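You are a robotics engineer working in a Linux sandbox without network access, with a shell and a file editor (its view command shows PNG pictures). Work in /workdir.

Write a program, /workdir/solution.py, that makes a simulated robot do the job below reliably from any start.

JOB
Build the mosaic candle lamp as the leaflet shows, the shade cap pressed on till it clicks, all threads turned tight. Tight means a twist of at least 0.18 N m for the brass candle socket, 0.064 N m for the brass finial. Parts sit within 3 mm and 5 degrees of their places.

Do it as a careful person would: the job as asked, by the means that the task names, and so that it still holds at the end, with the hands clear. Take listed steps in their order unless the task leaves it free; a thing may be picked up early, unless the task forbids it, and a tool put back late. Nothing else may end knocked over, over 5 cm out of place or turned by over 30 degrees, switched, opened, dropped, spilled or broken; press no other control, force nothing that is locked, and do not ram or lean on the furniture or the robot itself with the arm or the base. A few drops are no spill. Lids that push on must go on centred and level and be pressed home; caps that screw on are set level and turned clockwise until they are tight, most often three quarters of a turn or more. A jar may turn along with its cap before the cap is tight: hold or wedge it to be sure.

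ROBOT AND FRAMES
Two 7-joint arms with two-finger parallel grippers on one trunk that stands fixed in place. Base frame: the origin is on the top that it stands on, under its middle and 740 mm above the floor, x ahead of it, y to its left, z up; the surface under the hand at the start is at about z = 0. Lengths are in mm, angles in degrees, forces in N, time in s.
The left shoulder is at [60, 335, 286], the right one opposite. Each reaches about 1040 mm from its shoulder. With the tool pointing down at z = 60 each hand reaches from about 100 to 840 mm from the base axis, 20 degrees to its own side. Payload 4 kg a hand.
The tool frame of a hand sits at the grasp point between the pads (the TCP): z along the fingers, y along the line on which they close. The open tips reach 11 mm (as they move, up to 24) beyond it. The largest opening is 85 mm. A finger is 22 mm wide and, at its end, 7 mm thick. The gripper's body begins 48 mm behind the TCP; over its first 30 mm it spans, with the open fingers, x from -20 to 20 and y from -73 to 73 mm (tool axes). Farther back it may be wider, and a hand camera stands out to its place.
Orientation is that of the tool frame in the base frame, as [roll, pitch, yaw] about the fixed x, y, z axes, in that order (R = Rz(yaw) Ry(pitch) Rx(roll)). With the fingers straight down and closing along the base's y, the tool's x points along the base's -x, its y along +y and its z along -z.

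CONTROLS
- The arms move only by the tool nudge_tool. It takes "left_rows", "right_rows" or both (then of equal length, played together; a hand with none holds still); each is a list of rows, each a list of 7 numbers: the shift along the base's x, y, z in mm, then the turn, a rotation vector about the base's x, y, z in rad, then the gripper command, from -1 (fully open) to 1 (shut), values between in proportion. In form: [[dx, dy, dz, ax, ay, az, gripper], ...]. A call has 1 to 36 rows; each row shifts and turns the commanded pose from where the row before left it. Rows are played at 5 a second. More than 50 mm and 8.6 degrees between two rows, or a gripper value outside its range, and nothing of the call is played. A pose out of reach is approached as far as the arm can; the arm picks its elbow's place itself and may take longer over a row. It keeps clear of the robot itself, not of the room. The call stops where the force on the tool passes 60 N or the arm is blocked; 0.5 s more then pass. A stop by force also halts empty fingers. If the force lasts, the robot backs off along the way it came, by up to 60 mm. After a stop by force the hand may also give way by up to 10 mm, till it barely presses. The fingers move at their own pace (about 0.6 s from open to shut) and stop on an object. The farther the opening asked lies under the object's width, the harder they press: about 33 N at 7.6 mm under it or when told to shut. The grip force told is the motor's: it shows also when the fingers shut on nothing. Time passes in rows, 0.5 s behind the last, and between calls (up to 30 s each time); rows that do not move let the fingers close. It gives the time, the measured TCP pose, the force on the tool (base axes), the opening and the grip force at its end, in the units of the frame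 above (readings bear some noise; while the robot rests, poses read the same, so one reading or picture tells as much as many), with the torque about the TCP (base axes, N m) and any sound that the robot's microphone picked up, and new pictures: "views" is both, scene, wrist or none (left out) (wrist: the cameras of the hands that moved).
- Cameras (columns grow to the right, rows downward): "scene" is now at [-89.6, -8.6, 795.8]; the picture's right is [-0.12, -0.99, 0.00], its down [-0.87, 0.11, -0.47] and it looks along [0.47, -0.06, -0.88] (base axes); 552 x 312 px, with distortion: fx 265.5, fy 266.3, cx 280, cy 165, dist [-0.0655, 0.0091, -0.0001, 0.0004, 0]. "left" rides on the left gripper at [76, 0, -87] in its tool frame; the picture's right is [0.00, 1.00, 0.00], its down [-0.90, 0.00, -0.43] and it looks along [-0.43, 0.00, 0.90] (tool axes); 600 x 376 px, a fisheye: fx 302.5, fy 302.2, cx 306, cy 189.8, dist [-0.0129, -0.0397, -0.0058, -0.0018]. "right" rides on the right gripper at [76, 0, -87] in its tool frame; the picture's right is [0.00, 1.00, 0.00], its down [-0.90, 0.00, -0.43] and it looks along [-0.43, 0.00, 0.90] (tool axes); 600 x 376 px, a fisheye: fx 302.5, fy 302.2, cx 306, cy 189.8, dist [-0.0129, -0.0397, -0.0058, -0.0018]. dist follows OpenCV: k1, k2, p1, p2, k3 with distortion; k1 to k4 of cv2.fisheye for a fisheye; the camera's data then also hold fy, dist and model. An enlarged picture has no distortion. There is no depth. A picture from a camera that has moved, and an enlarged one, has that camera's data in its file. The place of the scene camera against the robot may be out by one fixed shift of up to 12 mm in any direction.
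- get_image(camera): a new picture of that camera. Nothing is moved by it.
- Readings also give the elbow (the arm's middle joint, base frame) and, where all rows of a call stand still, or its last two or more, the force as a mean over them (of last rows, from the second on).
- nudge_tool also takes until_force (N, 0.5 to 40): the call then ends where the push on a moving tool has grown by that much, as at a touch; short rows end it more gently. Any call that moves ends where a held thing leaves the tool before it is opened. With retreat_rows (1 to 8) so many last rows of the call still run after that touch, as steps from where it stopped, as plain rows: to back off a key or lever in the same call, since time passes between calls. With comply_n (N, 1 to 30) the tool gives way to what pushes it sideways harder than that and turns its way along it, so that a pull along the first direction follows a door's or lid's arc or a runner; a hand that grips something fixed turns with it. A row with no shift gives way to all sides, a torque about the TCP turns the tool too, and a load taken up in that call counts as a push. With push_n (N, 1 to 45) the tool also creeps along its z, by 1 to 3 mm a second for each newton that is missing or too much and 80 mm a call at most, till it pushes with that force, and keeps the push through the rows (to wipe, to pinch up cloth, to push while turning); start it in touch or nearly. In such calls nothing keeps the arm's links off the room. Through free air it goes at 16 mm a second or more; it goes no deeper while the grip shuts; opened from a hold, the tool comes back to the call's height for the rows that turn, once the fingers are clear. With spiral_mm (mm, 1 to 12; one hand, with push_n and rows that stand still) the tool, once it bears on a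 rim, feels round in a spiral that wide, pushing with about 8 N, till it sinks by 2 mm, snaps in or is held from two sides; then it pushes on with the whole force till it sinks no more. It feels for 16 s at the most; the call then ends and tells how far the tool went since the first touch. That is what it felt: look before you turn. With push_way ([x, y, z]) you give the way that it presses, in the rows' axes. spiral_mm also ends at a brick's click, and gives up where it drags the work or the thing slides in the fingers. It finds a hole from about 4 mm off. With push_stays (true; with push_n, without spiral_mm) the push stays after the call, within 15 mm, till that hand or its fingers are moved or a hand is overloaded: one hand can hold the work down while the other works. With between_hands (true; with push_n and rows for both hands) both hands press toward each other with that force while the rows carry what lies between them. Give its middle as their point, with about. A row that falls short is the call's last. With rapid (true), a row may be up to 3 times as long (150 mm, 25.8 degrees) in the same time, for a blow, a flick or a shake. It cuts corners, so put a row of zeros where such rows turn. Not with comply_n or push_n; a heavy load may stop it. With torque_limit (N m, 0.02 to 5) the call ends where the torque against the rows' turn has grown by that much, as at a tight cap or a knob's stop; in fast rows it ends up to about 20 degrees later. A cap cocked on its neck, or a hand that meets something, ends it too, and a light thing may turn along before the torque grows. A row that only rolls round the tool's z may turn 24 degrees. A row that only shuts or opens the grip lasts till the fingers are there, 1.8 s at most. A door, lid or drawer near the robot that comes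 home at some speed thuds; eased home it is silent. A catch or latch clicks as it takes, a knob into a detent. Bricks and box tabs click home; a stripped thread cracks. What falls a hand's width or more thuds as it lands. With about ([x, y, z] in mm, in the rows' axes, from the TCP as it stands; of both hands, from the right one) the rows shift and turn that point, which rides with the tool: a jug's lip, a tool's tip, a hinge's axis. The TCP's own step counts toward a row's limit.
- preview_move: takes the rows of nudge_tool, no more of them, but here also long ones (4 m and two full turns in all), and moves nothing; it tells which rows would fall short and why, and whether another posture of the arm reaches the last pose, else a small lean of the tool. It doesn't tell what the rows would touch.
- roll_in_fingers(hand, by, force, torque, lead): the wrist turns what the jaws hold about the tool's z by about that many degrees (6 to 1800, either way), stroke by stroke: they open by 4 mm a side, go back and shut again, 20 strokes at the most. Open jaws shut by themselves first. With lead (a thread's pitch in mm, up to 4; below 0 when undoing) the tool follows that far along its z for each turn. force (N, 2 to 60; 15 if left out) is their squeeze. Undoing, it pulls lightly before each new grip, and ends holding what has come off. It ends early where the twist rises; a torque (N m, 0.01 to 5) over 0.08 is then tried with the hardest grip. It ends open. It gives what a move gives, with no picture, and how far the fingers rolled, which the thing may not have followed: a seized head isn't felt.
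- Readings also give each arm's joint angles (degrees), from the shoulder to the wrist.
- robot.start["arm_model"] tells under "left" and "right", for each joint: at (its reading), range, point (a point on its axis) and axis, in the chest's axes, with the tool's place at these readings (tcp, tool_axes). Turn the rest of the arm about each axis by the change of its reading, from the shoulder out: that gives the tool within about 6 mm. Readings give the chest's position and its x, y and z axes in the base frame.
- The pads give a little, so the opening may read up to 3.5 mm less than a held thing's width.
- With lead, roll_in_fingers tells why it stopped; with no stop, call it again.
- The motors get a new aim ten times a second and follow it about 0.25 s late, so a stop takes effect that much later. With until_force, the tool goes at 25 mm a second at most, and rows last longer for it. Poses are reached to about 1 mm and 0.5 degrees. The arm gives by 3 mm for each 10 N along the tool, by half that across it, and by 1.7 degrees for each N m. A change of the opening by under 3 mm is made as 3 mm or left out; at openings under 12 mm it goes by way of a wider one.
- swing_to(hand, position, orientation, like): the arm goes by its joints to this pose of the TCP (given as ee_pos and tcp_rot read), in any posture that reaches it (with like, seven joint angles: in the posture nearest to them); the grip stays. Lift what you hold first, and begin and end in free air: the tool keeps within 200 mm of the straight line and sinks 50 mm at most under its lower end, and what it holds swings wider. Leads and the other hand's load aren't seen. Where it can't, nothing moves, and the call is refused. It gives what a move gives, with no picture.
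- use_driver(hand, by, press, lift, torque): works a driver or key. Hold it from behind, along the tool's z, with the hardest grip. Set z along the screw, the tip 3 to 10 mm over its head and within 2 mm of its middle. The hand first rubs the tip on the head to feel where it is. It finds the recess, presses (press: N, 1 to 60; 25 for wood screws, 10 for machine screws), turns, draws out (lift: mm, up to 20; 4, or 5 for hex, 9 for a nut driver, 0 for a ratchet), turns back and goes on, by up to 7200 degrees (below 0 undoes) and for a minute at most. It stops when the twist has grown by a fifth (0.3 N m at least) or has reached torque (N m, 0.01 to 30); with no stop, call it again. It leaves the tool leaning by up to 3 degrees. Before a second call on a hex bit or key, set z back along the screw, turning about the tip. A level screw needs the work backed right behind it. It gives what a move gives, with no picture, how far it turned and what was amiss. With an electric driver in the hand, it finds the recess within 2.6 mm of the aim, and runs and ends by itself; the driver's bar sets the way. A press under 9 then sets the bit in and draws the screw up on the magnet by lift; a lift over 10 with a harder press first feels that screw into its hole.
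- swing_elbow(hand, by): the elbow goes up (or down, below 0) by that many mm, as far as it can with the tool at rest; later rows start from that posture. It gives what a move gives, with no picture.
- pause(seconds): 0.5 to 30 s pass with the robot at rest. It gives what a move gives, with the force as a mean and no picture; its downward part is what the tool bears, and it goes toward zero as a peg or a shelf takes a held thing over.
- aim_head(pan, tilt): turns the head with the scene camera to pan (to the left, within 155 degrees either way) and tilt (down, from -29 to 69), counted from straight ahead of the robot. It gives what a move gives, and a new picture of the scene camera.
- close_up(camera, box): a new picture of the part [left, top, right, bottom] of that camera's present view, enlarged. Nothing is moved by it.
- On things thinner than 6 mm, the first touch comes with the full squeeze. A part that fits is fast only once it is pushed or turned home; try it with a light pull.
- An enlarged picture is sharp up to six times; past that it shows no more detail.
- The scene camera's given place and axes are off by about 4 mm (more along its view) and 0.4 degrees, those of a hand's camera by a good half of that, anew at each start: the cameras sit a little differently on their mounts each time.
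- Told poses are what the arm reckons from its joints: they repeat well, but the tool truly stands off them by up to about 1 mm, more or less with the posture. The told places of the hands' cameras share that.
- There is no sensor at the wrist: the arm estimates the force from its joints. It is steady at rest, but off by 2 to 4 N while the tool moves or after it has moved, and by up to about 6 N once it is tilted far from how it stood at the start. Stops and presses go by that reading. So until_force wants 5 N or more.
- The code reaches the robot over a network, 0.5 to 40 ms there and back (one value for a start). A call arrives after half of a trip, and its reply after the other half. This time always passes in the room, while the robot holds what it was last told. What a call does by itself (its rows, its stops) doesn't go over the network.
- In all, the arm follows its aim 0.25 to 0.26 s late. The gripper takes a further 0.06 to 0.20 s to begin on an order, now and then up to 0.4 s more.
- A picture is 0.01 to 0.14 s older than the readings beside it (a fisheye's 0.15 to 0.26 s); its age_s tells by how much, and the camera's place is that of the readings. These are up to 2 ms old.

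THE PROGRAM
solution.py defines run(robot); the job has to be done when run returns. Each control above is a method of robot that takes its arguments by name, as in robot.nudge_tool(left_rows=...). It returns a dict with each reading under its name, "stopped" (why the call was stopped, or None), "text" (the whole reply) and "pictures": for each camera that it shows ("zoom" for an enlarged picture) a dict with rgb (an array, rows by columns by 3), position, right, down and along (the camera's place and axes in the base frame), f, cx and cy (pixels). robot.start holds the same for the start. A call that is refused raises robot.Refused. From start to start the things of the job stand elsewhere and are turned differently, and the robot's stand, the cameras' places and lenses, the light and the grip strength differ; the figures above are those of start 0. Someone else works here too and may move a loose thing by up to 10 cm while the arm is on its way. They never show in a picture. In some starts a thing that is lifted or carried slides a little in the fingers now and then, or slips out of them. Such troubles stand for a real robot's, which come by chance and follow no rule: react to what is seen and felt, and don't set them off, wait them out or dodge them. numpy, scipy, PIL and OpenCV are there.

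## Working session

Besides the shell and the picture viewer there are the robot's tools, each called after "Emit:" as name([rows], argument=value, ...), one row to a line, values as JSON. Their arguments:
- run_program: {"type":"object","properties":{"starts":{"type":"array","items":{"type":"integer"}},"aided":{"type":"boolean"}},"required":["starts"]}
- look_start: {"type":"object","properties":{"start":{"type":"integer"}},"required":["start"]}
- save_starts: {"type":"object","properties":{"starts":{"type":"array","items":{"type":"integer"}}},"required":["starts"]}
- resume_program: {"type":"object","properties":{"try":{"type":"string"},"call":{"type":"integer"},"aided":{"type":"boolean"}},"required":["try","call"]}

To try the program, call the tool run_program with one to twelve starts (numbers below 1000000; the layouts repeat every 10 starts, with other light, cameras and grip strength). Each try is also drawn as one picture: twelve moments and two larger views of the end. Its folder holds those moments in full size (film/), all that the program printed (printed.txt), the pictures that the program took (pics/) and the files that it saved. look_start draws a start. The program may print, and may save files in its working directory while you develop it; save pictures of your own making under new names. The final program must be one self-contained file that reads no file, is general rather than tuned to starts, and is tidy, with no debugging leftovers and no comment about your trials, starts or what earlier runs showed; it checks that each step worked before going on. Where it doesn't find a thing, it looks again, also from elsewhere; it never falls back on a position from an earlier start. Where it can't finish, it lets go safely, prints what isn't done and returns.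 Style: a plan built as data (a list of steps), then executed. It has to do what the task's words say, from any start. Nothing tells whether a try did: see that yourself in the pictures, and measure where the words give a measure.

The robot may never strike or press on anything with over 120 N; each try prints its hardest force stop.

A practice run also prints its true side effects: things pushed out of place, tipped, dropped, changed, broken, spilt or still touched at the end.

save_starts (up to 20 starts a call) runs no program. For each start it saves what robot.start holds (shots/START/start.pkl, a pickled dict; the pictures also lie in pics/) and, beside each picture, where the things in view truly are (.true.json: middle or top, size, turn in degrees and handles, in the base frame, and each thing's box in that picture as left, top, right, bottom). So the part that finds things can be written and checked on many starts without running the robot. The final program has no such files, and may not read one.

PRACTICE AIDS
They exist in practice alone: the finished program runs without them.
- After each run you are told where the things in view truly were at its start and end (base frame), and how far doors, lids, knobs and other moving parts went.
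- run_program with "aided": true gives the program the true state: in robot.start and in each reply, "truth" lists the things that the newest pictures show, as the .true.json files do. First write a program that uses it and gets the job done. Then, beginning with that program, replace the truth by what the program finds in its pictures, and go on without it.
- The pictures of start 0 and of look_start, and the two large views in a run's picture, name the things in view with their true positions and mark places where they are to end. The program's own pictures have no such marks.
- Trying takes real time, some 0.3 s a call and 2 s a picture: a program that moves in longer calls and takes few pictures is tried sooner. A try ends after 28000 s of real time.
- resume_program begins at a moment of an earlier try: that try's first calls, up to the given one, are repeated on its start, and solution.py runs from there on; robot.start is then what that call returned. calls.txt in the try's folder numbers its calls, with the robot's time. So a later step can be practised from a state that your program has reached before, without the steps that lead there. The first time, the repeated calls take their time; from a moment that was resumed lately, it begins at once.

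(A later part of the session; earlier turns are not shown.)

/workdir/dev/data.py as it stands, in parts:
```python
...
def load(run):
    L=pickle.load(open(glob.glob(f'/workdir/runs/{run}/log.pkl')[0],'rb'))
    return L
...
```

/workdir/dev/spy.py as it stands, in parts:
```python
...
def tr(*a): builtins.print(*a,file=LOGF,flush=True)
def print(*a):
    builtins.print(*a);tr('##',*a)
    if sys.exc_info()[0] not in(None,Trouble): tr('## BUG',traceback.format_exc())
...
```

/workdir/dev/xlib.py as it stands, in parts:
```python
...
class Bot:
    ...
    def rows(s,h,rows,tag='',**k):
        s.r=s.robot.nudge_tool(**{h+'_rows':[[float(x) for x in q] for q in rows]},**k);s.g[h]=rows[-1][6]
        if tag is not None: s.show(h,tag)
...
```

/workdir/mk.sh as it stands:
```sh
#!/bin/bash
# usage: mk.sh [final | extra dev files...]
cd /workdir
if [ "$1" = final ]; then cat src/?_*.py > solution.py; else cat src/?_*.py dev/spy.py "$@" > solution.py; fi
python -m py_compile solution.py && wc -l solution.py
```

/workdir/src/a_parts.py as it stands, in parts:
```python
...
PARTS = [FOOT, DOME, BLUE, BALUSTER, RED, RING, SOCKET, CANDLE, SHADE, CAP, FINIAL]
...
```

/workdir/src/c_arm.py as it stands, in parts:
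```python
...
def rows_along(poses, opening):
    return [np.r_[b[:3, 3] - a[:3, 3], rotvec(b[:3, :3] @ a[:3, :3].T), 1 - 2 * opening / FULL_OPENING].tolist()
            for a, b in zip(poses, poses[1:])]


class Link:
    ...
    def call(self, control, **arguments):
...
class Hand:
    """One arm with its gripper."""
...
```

```bash
cd /workdir && grep -v "recognise\|close_up\|get_image" runs/028_start1020/trace.txt | sed -E 's/F \[[^]]*\] Tz \S+//' | cut -c1-175 | head -70; tail -1 runs/028_start1020/trace.txt
```

```text
=== STEP slide the dome onto the rod after call 44
  #45 102.4 r 10 [671.7, -230.5, 121.3] [180, 0, 25]  w 85.0 0 q [6, 52, -7, 60, 6, 68, 12] el 547 travel<look_at<locate<fetch   
CHANGE brass dome [670.0, -230.0, 12.0] -> [575.0, -193.0, 17.0] tilt 11
  #48 104.8 r 3 [671.2, -230.8, 181.2] [-180, 0, 25]  w 85.0 0 q [6, 48, -7, 56, 5, 76, 13] el 565 travel<search<locate<fetch   
  #52 113.4 r 13 [671.0, -230.5, 299.5] [180, 0, -65]  w 85.0 0 q [13, 47, 12, 36, -9, 97, -71] el 571 travel<search<locate<fetch   
  #55 117.6 r 13 [577.6, -213.1, 359.3] [-180, -20, 29]  w 85.0 0 q [2, 16, -8, 81, -4, 64, 20] el 688 travel<look_out_from<search<locate   
  #58 121.5 r 11 [321.9, 43.2, 360.1] [-180, -20, 70]  w 85.0 0 q [26, 8, -28, 92, -2, 62, 17] el 702 travel<look_out_from<search<locate   
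  #65 131.2 r 6 [450.6, -90.2, 360.3] [-180, -20, 47]  w 85.0 0 q [12, 7, -17, 93, -5, 61, 21] el 704 travel<look_out_from<search<locate   
  #70 143.2 r 11 [679.2, -379.9, 360.5] [-180, -20, 11]  w 85.0 0 q [-8, 29, 0, 61, -6, 71, 20] el 652 travel<look_out_from<search<locate   
  #73 148.6 r 18 [400.3, 199.9, 360.2] [180, -20, 72]  w 85.0 0 q [44, 32, -22, 59, 8, 71, 11] el 643 travel<look_out_from<search<locate   
  #80 161.2 r 7 [200.1, 120.1, 360.0] [180, -20, 88]  w 85.0 0 q [43, 10, -31, 91, 0, 61, 16] el 701 travel<look_out_from<search<locate   
  #87 173.9 r 8 [260.3, -129.8, 360.7] [-180, -20, 61]  w 85.0 0 q [23, -18, -8, 114, -13, 67, 33] el 687 travel<look_out_from<search<locate   
  #92 182.6 r 12 [480.3, -480.6, 359.5] [180, -20, -4]  w 85.0 0 q [-2, 5, 25, 96, -11, 62, 26] el 704 travel<look_out_from<search<locate   
  #96 187.6 r 12 [551.3, -122.7, 183.8] [180, 0, 37]  w 85.0 0 q [27, 36, 7, 79, -4, 65, 18] el 626 travel<round_the_lamp<locate_on_foot<fet   
  #99 191.4 r 11 [481.8, -108.9, 185.3] [-180, 0, 116]  w 85.0 0 q [19, 30, -13, 90, 8, 60, 82] el 650 travel<round_the_lamp<locate_on_foot<fet   
  #102 197.3 r 21 [548.1, -195.4, 185.0] [180, 0, -43]  w 85.0 0 q [32, 34, 27, 85, -16, 64, -45] el 631 travel<round_the_lamp<locate_on_foot<fet   
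   > fit_on_foot BEST dome mark 0.69 [ 573.5 -191.7    4.3] err [ 0.9 -0.1 -0.5] tilt 13.0/11
  #105 preview every row is in reach
  #106 208.7 r 28 [577.6, -195.3, 64.6] [-180, -20, 153]  w 71.0 0 q [-4, 60, -26, 64, 10, 75, 136] el 502 travel<take<rearrange<fetch   
   > fit_near dome mark 0.64 [ 573.8 -191.9    4.5] err [ 1.2 -0.1 -0.3] tilt 13.0/11
   > still_there True
  #109 212.2 r 9 [579.5, -194.2, 25.1] [-180, -20, 153]  w 71.0 0 q [-4, 63, -26, 65, 11, 72, 135] el 479 approach<take<rearrange<fetch<put_on   
  #110 213.9 r 1 [579.6, -194.2, 25.5] [-180, -20, 153]  w 51.4 38 q [-4, 63, -26, 65, 11, 72, 135] el 479 grip<close_on<take<rearrange<fetch<put_o   
  #111 220.2 r 29 [450.4, 28.8, 54.4] [180, -5, 148]  w 51.4 38 q [27, 49, -22, 85, 16, 50, 95] el 563 travel<set_down<rearrange<fetch   
  #112 223.2 r 12 [450.6, 29.9, 23.9] [-180, -5, 148]  w 51.4 38 q [27, 52, -22, 86, 17, 47, 95] el 545 approach<set_down<rearrange<fetch<put_on   
  #113 224.1 r 1 [450.9, 30.3, 24.1] [-180, -5, 148]  w 67.5 0 q [27, 52, -22, 85, 17, 47, 95] el 545 grip<let_go<set_down<rearrange<fetch<put   
  #114 225.1 r 2 [450.9, 30.5, 48.9] [-180, -5, 148]  w 67.5 0 q [27, 50, -23, 85, 16, 50, 95] el 558 travel<look_at<locate<fetch   
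  #115 228.4 r 14 [449.4, 30.3, 121.2] [-180, 0, 58]  w 85.0 0 q [45, 40, 4, 84, -3, 56, 18] el 607 travel<look_at<locate<fetch   
CHANGE brass dome [575.0, -193.0, 17.0] -> [449.0, 32.0, 12.0] tilt 0
  #121 240.0 r 3 [451.1, 32.0, 63.9] [180, 0, 59]  w 71.0 0 q [45, 45, 4, 86, -3, 49, 18] el 581 travel<take<fetch<put_on   
   > fit_near dome mark 0.70 [450.4  32.    0. ] err [ 1.4 -0.   0. ] tilt 0.0/0
   > still_there True
  #124 243.5 r 9 [450.2, 32.0, 23.9] [-180, 0, 58]  w 71.0 0 q [44, 49, 3, 88, -4, 43, 18] el 562 approach<take<fetch<put_on   
  #125 245.2 r 1 [450.0, 32.2, 23.6] [180, 0, 58]  w 50.8 38 q [45, 49, 3, 88, -3, 42, 18] el 563 grip<close_on<take<fetch<put_on   
   > fit_near dome mark 0.70 [450.7  31.7   0. ] err [ 0.7 -0.3  0. ] tilt 0.0/0
   > fit_near dome mark 0.71 [450.7  31.8   0.1] err [ 0.7 -0.3  0. ] tilt 0.3/0
  #128 248.5 r 8 [474.7, -52.6, 48.3] [180, 0, 37]  w 50.8 38 q [39, 43, 8, 95, -8, 42, 10] el 591 travel<carry_to_lamp<lower_onto_lamp<put   
  #129 252.5 r 17 [507.6, -156.5, 170.1] [180, 0, 37]  w 50.8 39 q [29, 31, 12, 92, -7, 58, 22] el 647 travel<carry_to_lamp<lower_onto_lamp<put   
CHANGE brass dome [450.0, 32.0, 12.0] -> [507.0, -157.0, 159.0] tilt 0
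   > fit_near foot mark 0.90 [ 506.7 -157.3    0. ] err [0.7 0.7 0. ] tilt 0.0/0
   > fit_near dome mark 0.77 [ 507.9 -156.5  147.5] err [1.  0.5 0.5] tilt 0.3/0
   > sight_load [ 507.9 -156.5  147.5] hold [ 0.2  0.2 22.9] err [1.  0.5 0.5] tilt 0.4/0
  #133 254.9 r 2 [506.6, -157.5, 164.0] [180, 0, 37]  w 50.8 38 q [29, 31, 12, 93, -7, 57, 22] el 646 line_up<lower_onto_lamp<put_on<carry   
  #134 257.0 r 8 [505.9, -157.5, 150.2] [180, 0, 37]  w 50.8 38 q [28, 32, 11, 94, -7, 55, 22] el 642 approach<sink<lower_onto_lamp<put_on   
CHANGE brass dome [507.0, -157.0, 159.0] -> [505.0, -158.0, 139.0] tilt 0
   > fit_near dome mark 0.75 [ 506.5 -157.4  128. ] err [1.6 0.7 0.5] tilt 0.3/0
   > sight_load [ 506.5 -157.4  127.9] hold [ 0.3  0.2 22.6] err [1.6 0.7 0.4] tilt 0.6/0
  #137 261.9 r 16 [506.4, -157.6, 93.4] [180, 0, 37]  w 50.8 38 q [28, 37, 10, 98, -8, 46, 23] el 620 approach<sink<lower_onto_lamp<put_on   
  #138 262.8 r 1 [506.5, -157.5, 93.5] [180, 0, 37]  w 66.8 0 q [28, 37, 10, 98, -8, 46, 23] el 620 grip<let_go<put_on<carry   
  #139 263.8 r 2 [506.2, -157.9, 118.9] [180, 0, 37]  w 66.8 0 q [28, 35, 10, 96, -8, 50, 22] el 632 travel<round_the_lamp<inspect   
  #140 265.5 r 5 [550.5, -124.4, 184.3] [180, 0, 37]  w 85.0 0 q [29, 36, 11, 79, -7, 65, 19] el 626 travel<round_the_lamp<inspect   
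CHANGE brass dome [505.0, -158.0, 139.0] -> [506.0, -158.0, 30.0] tilt 0
   > fit_near foot mark 0.65 [ 506.5 -157.9    0. ] err [0.5 0.1 0. ] tilt 0.0/0
   > fit_near dome mark 0.69 [ 506.6 -158.    17.3] err [ 0.7  0.  -0.7] tilt 0.3/0
   > inspect dome -0.7
=== TRUE brass dome [506.0, -158.0, 30.0] [18.0, 42.0] tilt 0 yaw 71.0 foot [506.0, -158.0, 68.0] 150.0
=== STEP slide the blue bead onto the rod after call 143
  #144 269.4 r 9 [313.5, 72.8, 118.5] [-180, 0, 73]  w 85.0 0 q [57, 34, 0, 96, 0, 49, 15] el 633 travel<look_at<locate<fetch   
  #150 280.7 r 3 [315.9, 72.5, 65.5] [-180, 0, 73]  w 46.5 0 q [58, 40, 1, 99, -1, 42, 17] el 610 travel<take<fetch<put_on   
   > fit_near blue bead mark 0.68 [316.   72.5  -0. ] err [ 1.   0.5 -0. ] tilt 0.0/0
   > still_there True
  #153 284.3 r 9 [316.1, 72.3, 26.6] [-180, 0, 73]  w 46.5 0 q [58, 44, 1, 100, -1, 36, 16] el 590 approach<take<fetch<put_on   
  #154 285.4 r 1 [316.2, 72.3, 26.6] [-180, 0, 73]  w 25.9 38 q [58, 44, 1, 100, -1, 36, 16] el 590 grip<close_on<take<fetch<put_on   
   > fit_near blue bead mark 0.73 [317.   72.3  -0. ] err [ 1.   0.3 -0. ] tilt 0.0/0
   > fit_near blue bead mark 0.73 [317.   72.4   0.1] err [1.  0.4 0.1] tilt 0.3/0
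  #157 289.8 r 13 [436.3, -73.8, 51.8] [-180, 0, 36]  w 25.9 39 q [39, 39, 8, 104, -8, 37, 10] el 611 travel<carry_to_lamp<lower_onto_lamp<put   
  #158 293.8 r 17 [506.8, -157.4, 172.4] [180, 0, 36]  w 25.9 38 q [29, 30, 12, 92, -7, 58, 22] el 647 travel<carry_to_lamp<lower_onto_lamp<put   
CHANGE blue bead [316.0, 72.0, 9.0] -> [507.0, -157.0, 155.0] tilt 1
   > fit_near foot mark 0.89 [ 506.9 -157.3    0. ] err [0.9 0.7 0. ] tilt 0.0/0
   > fit_near blue bead mark 0.74 [ 508.  -157.2  146.7] err [1.  0.9 0.2] tilt 0.3/1
{'cpu viewpoint': [5, 0.41], 'cpu route': [28, 0.22], 'nudge_tool': [47, 212.9], 'pause': [27, 43.0], 'get_image': [13, 25.3], 'close_up': [42, 123.1], 'cpu recognise': [48, 60.25], 'cpu fit_near': [41, 5.87], 'cpu fit_on_foot': [1, 3.71], 'preview_move': [1, 5.4], 'cpu still_there': [3, 0.44], 'cpu sight_load': [4, 0.54], 'cpu inspect': [2, 0.86]} cpu 70.812331279
```

```bash
cd /workdir && cat > dev/drop.py <<'E'

# deliberate drops, to exercise the recovery
_follow=Hand.follow
DROPS={}
def follow(h,poses,**o):
    if 'rng' not in G:
        G['rng']=np.random.default_rng(int(abs(h.link.readings['right_ee_pos'][0])*10)+int(h.link.robot.start['pictures']['right']['rgb'].sum())%1000)
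        for i in G['rng'].choice(np.arange(1,11),NDROPS,replace=False): DROPS[PARTS[i]]=float(G['rng'].uniform(10,DROP_SPAN))
        tr('DROPS',{p.name:round(n) for p,n in DROPS.items()})
    if h.load in DROPS and 'until_force' not in o:
        way=np.cumsum(np.linalg.norm(np.diff([p[:3,3] for p in [h.aim,*poses]],axis=0),axis=1));n=int(np.searchsorted(way,DROPS[h.load]))
        if n>=len(poses): DROPS[h.load]-=way[-1]
        else:
            del DROPS[h.load];n=min(max(n-1,0),28);poses=(poses+[poses[-1]]*max(n+6-len(poses),0))[:36];rows=rows_along([h.aim,*poses],0)
            for r in rows[n:n+4]: r[6]=1-2*min(h.load.width+14,85)/85
            builtins.print('drop',h.load.name,poses[n][:3,3].round());tr('## DROP',h.load.name,poses[n][:3,3])
            h.link.call('nudge_tool',right_rows=rows);h.aim=h.pose
            return _follow(h,[h.aim])
    return _follow(h,poses,**o)
Hand.follow=follow
NDROPS,DROP_SPAN=4,260
E
./mk.sh dev/drop.py; rm -rf runs/02[0-4]*/pics
```

```text
1703 solution.py
```

Emit:
run_program(starts=[1030,1031,1032,1033,1034,1035,1036,1037,1038,1039], aided=true)

```text
start 1030: the program ran to its end; ended at 615 s after 344 calls; force stops 0; side effects: none; picture: runs/029_start1030/film.png
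truly, at the start (base frame, mm): brass lamp foot middle [443.0, -140.0, 68.0], turned 146.0 degrees; brass dome middle [670.0, -230.0, 12.0], turned 109.0 degrees; blue bead middle [315.0, 72.0, 9.0], turned 103.0 degrees; brass baluster middle [544.0, -317.0, 22.0], turned 120.0 degrees; red bead middle [591.0, -65.0, 9.0], turned 107.0 degrees; brass shade ring middle [252.0, -23.0, 8.0], turned 169.0 degrees; short lamp candle middle [480.0, -271.0, 19.0], turned 161.0 degrees; mosaic lamp shade middle [136.0, 51.0, 59.0], turned 145.0 degrees; brass candle socket middle [235.0, 103.0, 15.0], turned -77.0 degrees; brass shade cap middle [612.0, -389.0, 18.0], turned -74.0 degrees; brass finial middle [338.0, -93.0, 20.0], turned -16.0 degrees; leaflet middle [368.0, -370.0, 133.0], turned 132.0 degrees
truly, at the end (base frame, mm): brass lamp foot middle [442.0, -140.0, 68.0], turned 143.0 degrees; brass dome middle [443.0, -139.0, 30.0], turned 153.0 degrees; blue bead middle [443.0, -140.0, 51.0], turned 81.0 degrees; brass baluster middle [443.0, -140.0, 82.0], turned 148.0 degrees; red bead middle [443.0, -140.0, 113.0], turned 107.0 degrees; brass shade ring middle [443.0, -140.0, 129.0], turned 105.0 degrees; short lamp candle middle [438.0, -254.0, 12.0], turned 104.0 degrees; mosaic lamp shade middle [136.0, 51.0, 59.0], turned 145.0 degrees; brass candle socket middle [442.0, -140.0, 140.0], turned -138.0 degrees; brass shade cap middle [612.0, -389.0, 18.0], turned -74.0 degrees; brass finial middle [338.0, -93.0, 20.0], turned -16.0 degrees; leaflet middle [368.0, -370.0, 133.0], turned 132.0 degrees
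truly, parts that move: pide box lid flap turns from 90 (shut) to 0 (open) degrees: 0 at the start, 0 to 0 on the way, 0 at the end
drop dome [ 545. -180.  123.]
While trying to slide the dome onto the rod: the dome slipped out of the fingers.
While trying to slide the dome onto the rod: the dome is not on the lamp.
drop candle socket [344. -26.  82.]
While trying to start the candle socket on the rod: the candle socket slipped out of the fingers.
While trying to start the candle socket on the rod: the candle socket is not on the lamp.
drop candle [ 472. -244.  246.]
While trying to stand the candle in its socket: the candle slipped out of the fingers.
While trying to stand the candle in its socket: the candle sits 5 mm above its seat.
While trying to stand the candle in its socket: the candle is not where it was.
While trying to stand the candle in its socket: the candle is not where it was.
While trying to stand the candle in its socket: the candle is not where it was.
While trying to stand the candle in its socket: the candle is not where it was.
While trying to stand the candle in its socket: the candle is not where it was.
While trying to stand the candle in its socket: the candle is not where it was.
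Not done: stand the candle in its socket; set the shade in its ring; set the cap on the shade; press the cap until it clicks; start the finial on the cap; turn the finial tight; check the lamp; take the hands clear

start 1031: the program ran to its end; ended at 1019 s after 498 calls; force stops 0; side effects: none; picture: runs/029_start1031/film.png
truly, at the start (base frame, mm): brass lamp foot middle [477.0, -158.0, 68.0], turned 119.0 degrees; brass dome middle [703.0, -190.0, 12.0], turned 125.0 degrees; blue bead middle [358.0, -13.0, 9.0], turned 99.0 degrees; brass baluster middle [689.0, -307.0, 22.0], turned 164.0 degrees; red bead middle [617.0, -142.0, 9.0], turned 116.0 degrees; brass shade ring middle [296.0, 48.0, 8.0], turned 128.0 degrees; short lamp candle middle [589.0, -222.0, 19.0], turned 121.0 degrees; mosaic lamp shade middle [145.0, -62.0, 59.0], turned 165.0 degrees; brass candle socket middle [343.0, 202.0, 15.0], turned -21.0 degrees; brass shade cap middle [647.0, -387.0, 18.0], turned -43.0 degrees; brass finial middle [336.0, -166.0, 20.0], turned -6.0 degrees; leaflet middle [421.0, -459.0, 133.0], turned 130.0 degrees
truly, at the end (base frame, mm): brass lamp foot middle [421.0, -175.0, 68.0], turned 117.0 degrees; brass dome middle [422.0, -175.0, 30.0], turned 145.0 degrees; blue bead middle [422.0, -175.0, 51.0], turned 72.0 degrees; brass baluster middle [421.0, -174.0, 82.0], turned -179.0 degrees; red bead middle [422.0, -175.0, 113.0], turned 118.0 degrees; brass shade ring middle [422.0, -174.0, 129.0], turned 94.0 degrees; short lamp candle middle [422.0, -175.0, 160.0], turned 133.0 degrees; mosaic lamp shade middle [422.0, -174.0, 185.0], turned 108.0 degrees; brass candle socket middle [421.0, -175.0, 140.0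], turned -76.0 degrees; brass shade cap middle [422.0, -174.0, 251.0], turned -14.0 degrees; brass finial middle [338.0, -164.0, 20.0], turned -10.0 degrees; leaflet middle [421.0, -459.0, 133.0], turned 130.0 degrees
While trying to measure the foot: the pictures of the foot do not agree.
drop dome [ 704. -187.   62.]
While trying to slide the dome onto the rod: the dome slipped out of the fingers.
drop shade ring [296.  50.  47.]
While trying to slide the shade ring onto the rod: the shade ring slipped out of the fingers.
drop shade [197. -81. 150.]
While trying to set the shade in its ring: the shade slipped out of the fingers.
drop finial [ 328. -158.  115.]
While trying to start the finial on the cap: the finial slipped out of the fingers.
While trying to start the finial on the cap: the right hand did not arrive: it fell short.
While trying to start the finial on the cap: the right hand did not arrive: it fell short.
While trying to start the finial on the cap: the right hand did not arrive: it fell short.
While trying to start the finial on the cap: the right hand did not arrive: it fell short.
While trying to start the finial on the cap: the right hand did not arrive: it fell short.
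While trying to start the finial on the cap: the right hand did not arrive: it fell short.
While trying to start the finial on the cap: the right hand did not arrive: it fell short.
Not done: start the finial on the cap; turn the finial tight; check the lamp; take the hands clear

start 1032: the program ran to its end; ended at 1112 s after 586 calls; force stops 0; side effects: none; picture: runs/029_start1032/film.png
truly, at the start (base frame, mm): brass lamp foot middle [338.0, -59.0, 68.0], turned 137.0 degrees; brass dome middle [480.0, -74.0, 12.0], turned 127.0 degrees; blue bead middle [223.0, 106.0, 9.0], turned 112.0 degrees; brass baluster middle [626.0, -266.0, 22.0], turned 137.0 degrees; red bead middle [561.0, -1.0, 9.0], turned 113.0 degrees; brass shade ring middle [404.0, 54.0, 8.0], turned 123.0 degrees; short lamp candle middle [393.0, -153.0, 19.0], turned 169.0 degrees; mosaic lamp shade middle [116.0, 151.0, 59.0], turned 166.0 degrees; brass candle socket middle [326.0, 237.0, 15.0], turned -76.0 degrees; brass shade cap middle [532.0, -280.0, 18.0], turned -6.0 degrees; brass finial middle [281.0, 53.0, 20.0], turned -44.0 degrees; leaflet middle [244.0, -235.0, 133.0], turned 130.0 degrees
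truly, at the end (base frame, mm): brass lamp foot middle [338.0, -59.0, 68.0], turned 136.0 degrees; brass dome middle [338.0, -59.0, 30.0], turned 130.0 degrees; blue bead middle [338.0, -59.0, 51.0], turned 166.0 degrees; brass baluster middle [338.0, -59.0, 82.0], turned 180.0 degrees; red bead middle [338.0, -59.0, 113.0], turned 153.0 degrees; brass shade ring middle [339.0, -58.0, 129.0], turned 118.0 degrees; short lamp candle middle [338.0, -59.0, 160.0], turned 166.0 degrees; mosaic lamp shade middle [338.0, -58.0, 185.0], turned 121.0 degrees; brass candle socket middle [338.0, -59.0, 140.0], turned -117.0 degrees; brass shade cap middle [338.0, -58.0, 251.0], turned 25.0 degrees; brass finial middle [338.0, -58.0, 280.0], turned -65.0 degrees
drop dome [446. -70. 199.]
While trying to slide the dome onto the rod: the dome slipped out of the fingers.
While trying to slide the dome onto the rod: the dome is not on the lamp.
drop baluster [ 459. -146.   76.]
While trying to slide the baluster onto the rod: the baluster slipped out of the fingers.
While trying to slide the baluster onto the rod: the baluster is not on the lamp.
drop red bead [443. -31. 145.]
While trying to slide the red bead onto the rod: the red bead slipped out of the fingers.
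While trying to slide the red bead onto the rod: the red bead is not on the lamp.
drop candle [ 374. -121.  246.]
While trying to stand the candle in its socket: the candle slipped out of the fingers.
While trying to stand the candle in its socket: the candle is not on the lamp.
The lamp is built.

start 1033: the program ran to its end; ended at 995 s after 525 calls; force stops 0; side effects: none; picture: runs/029_start1033/film.png
truly, at the start (base frame, mm): brass lamp foot middle [443.0, -73.0, 68.0], turned 159.0 degrees; brass dome middle [675.0, -255.0, 12.0], turned 110.0 degrees; blue bead middle [424.0, 134.0, 9.0], turned 138.0 degrees; brass baluster middle [752.0, -234.0, 22.0], turned 119.0 degrees; red bead middle [606.0, -171.0, 9.0], turned 124.0 degrees; brass shade ring middle [311.0, 5.0, 8.0], turned 111.0 degrees; short lamp candle middle [443.0, -273.0, 19.0], turned 112.0 degrees; mosaic lamp shade middle [165.0, -98.0, 59.0], turned 112.0 degrees; brass candle socket middle [270.0, 102.0, 15.0], turned -51.0 degrees; brass shade cap middle [639.0, -329.0, 18.0], turned -51.0 degrees; brass finial middle [352.0, -176.0, 20.0], turned -26.0 degrees; leaflet middle [395.0, -476.0, 133.0], turned 145.0 degrees
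truly, at the end (base frame, mm): brass lamp foot middle [442.0, -72.0, 68.0], turned 159.0 degrees; brass dome middle [443.0, -72.0, 30.0], turned 136.0 degrees; blue bead middle [443.0, -73.0, 51.0], turned 122.0 degrees; brass baluster middle [442.0, -72.0, 82.0], turned 144.0 degrees; red bead middle [443.0, -72.0, 113.0], turned 149.0 degrees; brass shade ring middle [443.0, -72.0, 129.0], turned 91.0 degrees; short lamp candle middle [442.0, -72.0, 160.0], turned 129.0 degrees; mosaic lamp shade middle [442.0, -72.0, 185.0], turned 42.0 degrees; brass candle socket middle [442.0, -72.0, 140.0], turned -125.0 degrees; brass shade cap middle [442.0, -72.0, 251.0], turned -23.0 degrees; brass finial middle [442.0, -72.0, 280.0], turned 8.0 degrees
drop candle socket [335.  35.  82.]
While trying to start the candle socket on the rod: the candle socket slipped out of the fingers.
While trying to start the candle socket on the rod: the candle socket is not on the lamp.
drop candle [ 441. -182.   90.]
While trying to stand the candle in its socket: the candle slipped out of the fingers.
While trying to stand the candle in its socket: the candle is not on the lamp.
drop shade [164. -97. 150.]
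While trying to set the shade in its ring: the shade slipped out of the fingers.
While trying to set the shade in its ring: the shade slipped out of the fingers.
drop shade cap [ 533. -190.   70.]
While trying to set the cap on the shade: the shade cap slipped out of the fingers.
While trying to set the cap on the shade: the shade cap is not on the lamp.
The lamp is built.

start 1034: the program ran to its end; ended at 999 s after 501 calls; force stops 0; side effects: none; picture: runs/029_start1034/film.png
truly, at the start (base frame, mm): brass lamp foot middle [478.0, -119.0, 68.0], turned 144.0 degrees; brass dome middle [606.0, -202.0, 12.0], turned 133.0 degrees; blue bead middle [433.0, 8.0, 9.0], turned 99.0 degrees; brass baluster middle [707.0, -281.0, 22.0], turned 128.0 degrees; red bead middle [668.0, -143.0, 9.0], turned 166.0 degrees; brass shade ring middle [364.0, -34.0, 8.0], turned 161.0 degrees; short lamp candle middle [541.0, -331.0, 19.0], turned 145.0 degrees; mosaic lamp shade middle [203.0, 109.0, 59.0], turned 128.0 degrees; brass candle socket middle [367.0, 168.0, 15.0], turned -63.0 degrees; brass shade cap middle [660.0, -323.0, 18.0], turned -41.0 degrees; brass finial middle [327.0, -138.0, 20.0], turned -48.0 degrees; leaflet middle [408.0, -423.0, 133.0], turned 132.0 degrees
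truly, at the end (base frame, mm): brass lamp foot middle [477.0, -119.0, 68.0], turned 143.0 degrees; brass dome middle [477.0, -119.0, 30.0], turned -175.0 degrees; blue bead middle [477.0, -118.0, 51.0], turned 85.0 degrees; brass baluster middle [477.0, -118.0, 82.0], turned 142.0 degrees; red bead middle [478.0, -118.0, 113.0], turned 177.0 degrees; brass shade ring middle [477.0, -118.0, 129.0], turned 66.0 degrees; short lamp candle middle [478.0, -118.0, 160.0], turned 169.0 degrees; mosaic lamp shade middle [477.0, -118.0, 185.0], turned 79.0 degrees; brass candle socket middle [477.0, -119.0, 140.0], turned -109.0 degrees; brass shade cap middle [477.0, -118.0, 251.0], turned -20.0 degrees; brass finial middle [477.0, -118.0, 280.0], turned -71.0 degrees; leaflet middle [408.0, -423.0, 133.0], turned 132.0 degrees
truly, parts that move: pide box lid flap turns from 90 (shut) to 0 (open) degrees: 0 at the start, 0 to 0 on the way, 0 at the end
drop dome [ 569. -179.  143.]
While trying to slide the dome onto the rod: the dome slipped out of the fingers.
While trying to slide the dome onto the rod: the dome is not on the lamp.
drop shade ring [403. -64. 197.]
While trying to slide the shade ring onto the rod: the shade ring slipped out of the fingers.
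While trying to slide the shade ring onto the rod: the shade ring is not on the lamp.
drop candle [ 535. -313.   71.]
While trying to stand the candle in its socket: the candle slipped out of the fingers.
drop shade cap [ 635. -296.   50.]
While trying to set the cap on the shade: the shade cap slipped out of the fingers.
The lamp is built.

start 1035: the program ran to its end; ended at 1018 s after 499 calls; force stops 0; side effects: none; picture: runs/029_start1035/film.png
truly, at the start (base frame, mm): brass lamp foot middle [389.0, -84.0, 68.0], turned 165.0 degrees; brass dome middle [580.0, -160.0, 12.0], turned 161.0 degrees; blue bead middle [272.0, 152.0, 9.0], turned 116.0 degrees; brass baluster middle [599.0, -237.0, 22.0], turned 128.0 degrees; red bead middle [566.0, -52.0, 9.0], turned 132.0 degrees; brass shade ring middle [305.0, 28.0, 8.0], turned 157.0 degrees; short lamp candle middle [456.0, -175.0, 19.0], turned 140.0 degrees; mosaic lamp shade middle [103.0, 178.0, 59.0], turned 107.0 degrees; brass candle socket middle [360.0, 216.0, 15.0], turned -32.0 degrees; brass shade cap middle [545.0, -285.0, 18.0], turned -67.0 degrees; brass finial middle [196.0, -45.0, 20.0], turned -75.0 degrees; leaflet middle [381.0, -406.0, 133.0], turned 124.0 degrees
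truly, at the end (base frame, mm): brass lamp foot middle [389.0, -83.0, 68.0], turned 165.0 degrees; brass dome middle [389.0, -83.0, 30.0], turned 153.0 degrees; blue bead middle [389.0, -83.0, 51.0], turned 88.0 degrees; brass baluster middle [389.0, -83.0, 82.0], turned 160.0 degrees; red bead middle [389.0, -83.0, 113.0], turned 143.0 degrees; brass shade ring middle [389.0, -83.0, 129.0], turned 92.0 degrees; short lamp candle middle [389.0, -83.0, 160.0], turned 130.0 degrees; mosaic lamp shade middle [389.0, -83.0, 185.0], turned 18.0 degrees; brass candle socket middle [389.0, -83.0, 140.0], turned -69.0 degrees; brass shade cap middle [389.0, -83.0, 251.0], turned -85.0 degrees; brass finial middle [389.0, -83.0, 280.0], turned -151.0 degrees; leaflet middle [381.0, -406.0, 133.0], turned 124.0 degrees
truly, parts that move: pide box lid flap turns from 90 (shut) to 0 (open) degrees: 0 at the start, 0 to 0 on the way, 0 at the end
drop dome [ 580. -159.   37.]
While trying to slide the dome onto the rod: the dome slipped out of the fingers.
drop blue bead [272. 153. 123.]
While trying to slide the blue bead onto the rod: the blue bead slipped out of the fingers.
While trying to slide the blue bead onto the rod: the blue bead is not on the lamp.
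drop shade ring [324.   4. 103.]
While trying to slide the shade ring onto the rod: the shade ring slipped out of the fingers.
While trying to slide the shade ring onto the rod: the shade ring is not on the lamp.
drop shade [191.  98. 150.]
While trying to set the shade in its ring: the shade slipped out of the fingers.
The lamp is built.

start 1036: the program ran to its end; ended at 391 s after 246 calls; force stops 0; side effects: none; picture: runs/029_start1036/film.png
truly, at the start (base frame, mm): brass lamp foot middle [435.0, -113.0, 68.0], turned 122.0 degrees; brass dome middle [577.0, -165.0, 12.0], turned 131.0 degrees; blue bead middle [485.0, 11.0, 9.0], turned 157.0 degrees; brass baluster middle [710.0, -290.0, 22.0], turned 109.0 degrees; red bead middle [638.0, -238.0, 9.0], turned 158.0 degrees; brass shade ring middle [366.0, 39.0, 8.0], turned 131.0 degrees; short lamp candle middle [495.0, -213.0, 19.0], turned 162.0 degrees; mosaic lamp shade middle [197.0, 91.0, 59.0], turned 128.0 degrees; brass candle socket middle [298.0, 142.0, 15.0], turned -57.0 degrees; brass shade cap middle [514.0, -312.0, 18.0], turned -64.0 degrees; brass finial middle [289.0, -75.0, 20.0], turned -57.0 degrees; leaflet middle [375.0, -425.0, 133.0], turned 127.0 degrees
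truly, at the end (base frame, mm): brass lamp foot middle [435.0, -113.0, 68.0], turned 122.0 degrees; brass dome middle [435.0, -113.0, 30.0], turned 148.0 degrees; blue bead middle [-63.0, 153.0, 13.0], turned -61.0 degrees; brass baluster middle [710.0, -290.0, 22.0], turned 109.0 degrees; red bead middle [638.0, -238.0, 9.0], turned 158.0 degrees; brass shade ring middle [365.0, 40.0, 8.0], turned 131.0 degrees; short lamp candle middle [495.0, -213.0, 19.0], turned 162.0 degrees; mosaic lamp shade middle [197.0, 91.0, 59.0], turned 128.0 degrees; brass candle socket middle [298.0, 142.0, 15.0], turned -57.0 degrees; brass shade cap middle [514.0, -312.0, 18.0], turned -64.0 degrees; brass finial middle [289.0, -75.0, 20.0], turned -57.0 degrees; cheese pide middle [-233.0, 275.0, 23.0], turned 138.0 degrees; pide box lid flap middle [-67.0, 420.0, 2.0], turned to 0.0 degrees (shut 90.0, open 0.0); pide box right lid wing middle [-225.0, 401.0, 2.0], turned to 0.0 degrees (shut 90.0, open 0.0); pide box lid middle [-138.0, 492.0, 2.0], turned to 0.0 degrees (shut 90.0, open 0.0); spinach pide middle [-342.0, 384.0, 22.0], turned 133.0 degrees
truly, parts that move: pide box lid flap turns from 90 (shut) to 0 (open) degrees: 0 at the start, 0 to 0 on the way, 0 at the end; pide box lid turns from 90 (shut) to 0 (open) degrees: 0 at the start, 0 to 0 on the way, 0 at the end; pide box left lid wing turns from 90 (shut) to 0 (open) degrees: 0 at the start, 0 to 0 on the way, 0 at the end; pide box right lid wing turns from 90 (shut) to 0 (open) degrees: 0 at the start, 0 to 0 on the way, 0 at the end
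drop blue bead [478. -12. 107.]
While trying to slide the blue bead onto the rod: the blue bead slipped out of the fingers.
While trying to slide the blue bead onto the rod: the blue bead is not on the lamp.
While trying to slide the blue bead onto the rod: the right hand did not arrive: it fell short.
While trying to slide the blue bead onto the rod: the right hand did not arrive: it fell short.
While trying to slide the blue bead onto the rod: the right hand did not arrive: it fell short.
While trying to slide the blue bead onto the rod: the right hand did not arrive: it fell short.
While trying to slide the blue bead onto the rod: the right hand did not arrive: it fell short.
While trying to slide the blue bead onto the rod: the right hand did not arrive: it fell short.
While trying to take the hands clear: the right hand did not arrive: it fell short.
While trying to take the hands clear: the right hand did not arrive: it fell short.
While trying to take the hands clear: the right hand did not arrive: it fell short.
While trying to take the hands clear: the right hand did not arrive: it fell short.
While trying to take the hands clear: the right hand did not arrive: it fell short.
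While trying to take the hands clear: the right hand did not arrive: it fell short.
While trying to take the hands clear: the right hand did not arrive: it fell short.
While trying to take the hands clear: the right hand did not arrive: it fell short.
Not done: slide the blue bead onto the rod; slide the baluster onto the rod; slide the red bead onto the rod; slide the shade ring onto the rod; start the candle socket on the rod; turn the candle socket tight; stand the candle in its socket; set the shade in its ring; set the cap on the shade; press the cap until it clicks; start the finial on the cap; turn the finial tight; check the lamp; take the hands clear

start 1037: the program ran to its end; ended at 208 s after 151 calls; force stops 0; side effects: none; picture: runs/029_start1037/film.png
truly, at the start (base frame, mm): brass lamp foot middle [433.0, -154.0, 68.0], turned 163.0 degrees; brass dome middle [684.0, -156.0, 12.0], turned 159.0 degrees; blue bead middle [355.0, -26.0, 9.0], turned 123.0 degrees; brass baluster middle [686.0, -263.0, 22.0], turned 162.0 degrees; red bead middle [584.0, -90.0, 9.0], turned 111.0 degrees; brass shade ring middle [311.0, 22.0, 8.0], turned 137.0 degrees; short lamp candle middle [572.0, -266.0, 19.0], turned 124.0 degrees; mosaic lamp shade middle [196.0, -50.0, 59.0], turned 104.0 degrees; brass candle socket middle [386.0, 193.0, 15.0], turned -42.0 degrees; brass shade cap middle [726.0, -330.0, 18.0], turned -79.0 degrees; brass finial middle [301.0, -246.0, 20.0], turned -57.0 degrees; leaflet middle [422.0, -479.0, 133.0], turned 130.0 degrees
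truly, at the end (base frame, mm): brass lamp foot middle [433.0, -154.0, 68.0], turned 163.0 degrees; brass dome middle [433.0, -154.0, 30.0], turned 171.0 degrees; blue bead middle [118.0, 149.0, 9.0], turned 152.0 degrees; brass baluster middle [686.0, -263.0, 22.0], turned 162.0 degrees; red bead middle [584.0, -90.0, 9.0], turned 111.0 degrees; brass shade ring middle [311.0, 22.0, 8.0], turned 137.0 degrees; short lamp candle middle [572.0, -266.0, 19.0], turned 124.0 degrees; mosaic lamp shade middle [196.0, -50.0, 59.0], turned 104.0 degrees; brass candle socket middle [386.0, 193.0, 15.0], turned -42.0 degrees; brass shade cap middle [726.0, -330.0, 18.0], turned -79.0 degrees; brass finial middle [301.0, -246.0, 20.0], turned -57.0 degrees; pide box lid flap middle [-67.0, 420.0, 2.0], turned to 0.0 degrees (shut 90.0, open 0.0); cheese pide middle [-233.0, 275.0, 23.0], turned 138.0 degrees; pide box right lid wing middle [-225.0, 401.0, 2.0], turned to 0.0 degrees (shut 90.0, open 0.0); pide box lid middle [-138.0, 492.0, 2.0], turned to 0.0 degrees (shut 90.0, open 0.0)
truly, parts that move: pide box lid flap turns from 90 (shut) to 0 (open) degrees: 0 at the start, 0 to 0 on the way, 0 at the end; pide box right lid wing turns from 90 (shut) to 0 (open) degrees: 0 at the start, 0 to 0 on the way, 0 at the end; pide box lid turns from 90 (shut) to 0 (open) degrees: 0 at the start, 0 to 0 on the way, 0 at the end
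drop blue bead [374. -61.  89.]
While trying to slide the blue bead onto the rod: the blue bead slipped out of the fingers.
While trying to slide the blue bead onto the rod: the blue bead is not on the lamp.
While trying to slide the blue bead onto the rod: there is no free way for the hand.
While trying to slide the blue bead onto the rod: there is no free way for the hand.
While trying to slide the blue bead onto the rod: there is no free way for the hand.
While trying to slide the blue bead onto the rod: there is no free way for the hand.
While trying to slide the blue bead onto the rod: there is no free way for the hand.
While trying to slide the blue bead onto the rod: there is no free way for the hand.
While trying to take the hands clear: there is no free way for the hand.
While trying to take the hands clear: there is no free way for the hand.
While trying to take the hands clear: there is no free way for the hand.
While trying to take the hands clear: there is no free way for the hand.
While trying to take the hands clear: there is no free way for the hand.
While trying to take the hands clear: there is no free way for the hand.
While trying to take the hands clear: there is no free way for the hand.
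While trying to take the hands clear: there is no free way for the hand.
Not done: slide the blue bead onto the rod; slide the baluster onto the rod; slide the red bead onto the rod; slide the shade ring onto the rod; start the candle socket on the rod; turn the candle socket tight; stand the candle in its socket; set the shade in its ring; set the cap on the shade; press the cap until it clicks; start the finial on the cap; turn the finial tight; check the lamp; take the hands clear

start 1038: the program ran to its end; ended at 1188 s after 611 calls; force stops 0; side effects: none; picture: runs/029_start1038/film.png
truly, at the start (base frame, mm): brass lamp foot middle [464.0, -200.0, 68.0], turned 133.0 degrees; brass dome middle [661.0, -353.0, 12.0], turned 134.0 degrees; blue bead middle [486.0, -29.0, 9.0], turned 102.0 degrees; brass baluster middle [496.0, -361.0, 22.0], turned 124.0 degrees; red bead middle [652.0, -247.0, 9.0], turned 135.0 degrees; brass shade ring middle [377.0, -60.0, 8.0], turned 162.0 degrees; short lamp candle middle [580.0, -383.0, 19.0], turned 103.0 degrees; mosaic lamp shade middle [151.0, -74.0, 59.0], turned 138.0 degrees; brass candle socket middle [249.0, 16.0, 15.0], turned -9.0 degrees; brass shade cap middle [705.0, -433.0, 18.0], turned -24.0 degrees; brass finial middle [314.0, -160.0, 20.0], turned -9.0 degrees; leaflet middle [359.0, -492.0, 133.0], turned 140.0 degrees
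truly, at the end (base frame, mm): brass lamp foot middle [464.0, -200.0, 68.0], turned 132.0 degrees; brass dome middle [465.0, -200.0, 30.0], turned -175.0 degrees; blue bead middle [465.0, -200.0, 51.0], turned 77.0 degrees; brass baluster middle [465.0, -200.0, 82.0], turned 142.0 degrees; red bead middle [464.0, -200.0, 113.0], turned -169.0 degrees; brass shade ring middle [465.0, -200.0, 129.0], turned -72.0 degrees; short lamp candle middle [465.0, -200.0, 160.0], turned 127.0 degrees; mosaic lamp shade middle [466.0, -200.0, 185.0], turned 62.0 degrees; brass candle socket middle [464.0, -200.0, 140.0], turned -72.0 degrees; brass shade cap middle [466.0, -200.0, 251.0], turned -42.0 degrees; brass finial middle [466.0, -200.0, 280.0], turned -47.0 degrees
drop blue bead [476. -89. 127.]
While trying to slide the blue bead onto the rod: the blue bead slipped out of the fingers.
While trying to slide the blue bead onto the rod: the blue bead is not on the lamp.
While trying to slide the red bead onto the rod: the red bead is not where it was.
drop red bead [ 550. -265.   69.]
While trying to slide the red bead onto the rod: the red bead slipped out of the fingers.
While trying to slide the red bead onto the rod: the red bead is not on the lamp.
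drop shade ring [ 405. -104.  178.]
While trying to slide the shade ring onto the rod: the shade ring slipped out of the fingers.
While trying to slide the shade ring onto the rod: the shade ring is not on the lamp.
drop shade cap [ 692. -418.   50.]
While trying to set the cap on the shade: the shade cap slipped out of the fingers.
The lamp is built.

start 1039: the program ran to its end; ended at 1095 s after 558 calls; force stops 0; side effects: none; picture: runs/029_start1039/film.png
truly, at the start (base frame, mm): brass lamp foot middle [415.0, -147.0, 68.0], turned 175.0 degrees; brass dome middle [661.0, -209.0, 12.0], turned 151.0 degrees; blue bead middle [497.0, 55.0, 9.0], turned 102.0 degrees; brass baluster middle [710.0, -287.0, 22.0], turned 153.0 degrees; red bead middle [612.0, -130.0, 9.0], turned 142.0 degrees; brass shade ring middle [304.0, 36.0, 8.0], turned 129.0 degrees; short lamp candle middle [530.0, -231.0, 19.0], turned 119.0 degrees; mosaic lamp shade middle [189.0, 74.0, 59.0], turned 128.0 degrees; brass candle socket middle [272.0, 166.0, 15.0], turned -13.0 degrees; brass shade cap middle [619.0, -316.0, 18.0], turned -53.0 degrees; brass finial middle [314.0, -227.0, 20.0], turned -66.0 degrees; leaflet middle [419.0, -483.0, 133.0], turned 126.0 degrees
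truly, at the end (base frame, mm): brass lamp foot middle [415.0, -147.0, 68.0], turned 174.0 degrees; brass dome middle [415.0, -147.0, 30.0], turned 164.0 degrees; blue bead middle [415.0, -147.0, 51.0], turned 77.0 degrees; brass baluster middle [415.0, -147.0, 82.0], turned -163.0 degrees; red bead middle [415.0, -147.0, 113.0], turned 149.0 degrees; brass shade ring middle [415.0, -147.0, 129.0], turned 116.0 degrees; short lamp candle middle [415.0, -147.0, 160.0], turned 134.0 degrees; mosaic lamp shade middle [415.0, -147.0, 185.0], turned 44.0 degrees; brass candle socket middle [415.0, -147.0, 140.0], turned -73.0 degrees; brass shade cap middle [415.0, -147.0, 251.0], turned -53.0 degrees; brass finial middle [415.0, -147.0, 280.0], turned -15.0 degrees
truly, parts that move: pide box lid flap turns from 90 (shut) to 0 (open) degrees: 0 at the start, 0 to 0 on the way, 0 at the end
While trying to slide the dome onto the rod: the dome is not where it was.
drop blue bead [455. -44. 107.]
While trying to slide the blue bead onto the rod: the blue bead slipped out of the fingers.
While trying to slide the blue bead onto the rod: the blue bead is not on the lamp.
drop baluster [ 585. -227.   78.]
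While trying to slide the baluster onto the rod: the baluster slipped out of the fingers.
While trying to slide the baluster onto the rod: the baluster is not on the lamp.
drop shade ring [356. -53. 103.]
While trying to slide the shade ring onto the rod: the shade ring slipped out of the fingers.
While trying to slide the shade ring onto the rod: the shade ring is not on the lamp.
drop shade [336. -69. 170.]
While trying to set the shade in its ring: the shade slipped out of the fingers.
While trying to set the shade in its ring: the shade is not on the lamp.
The lamp is built.
```

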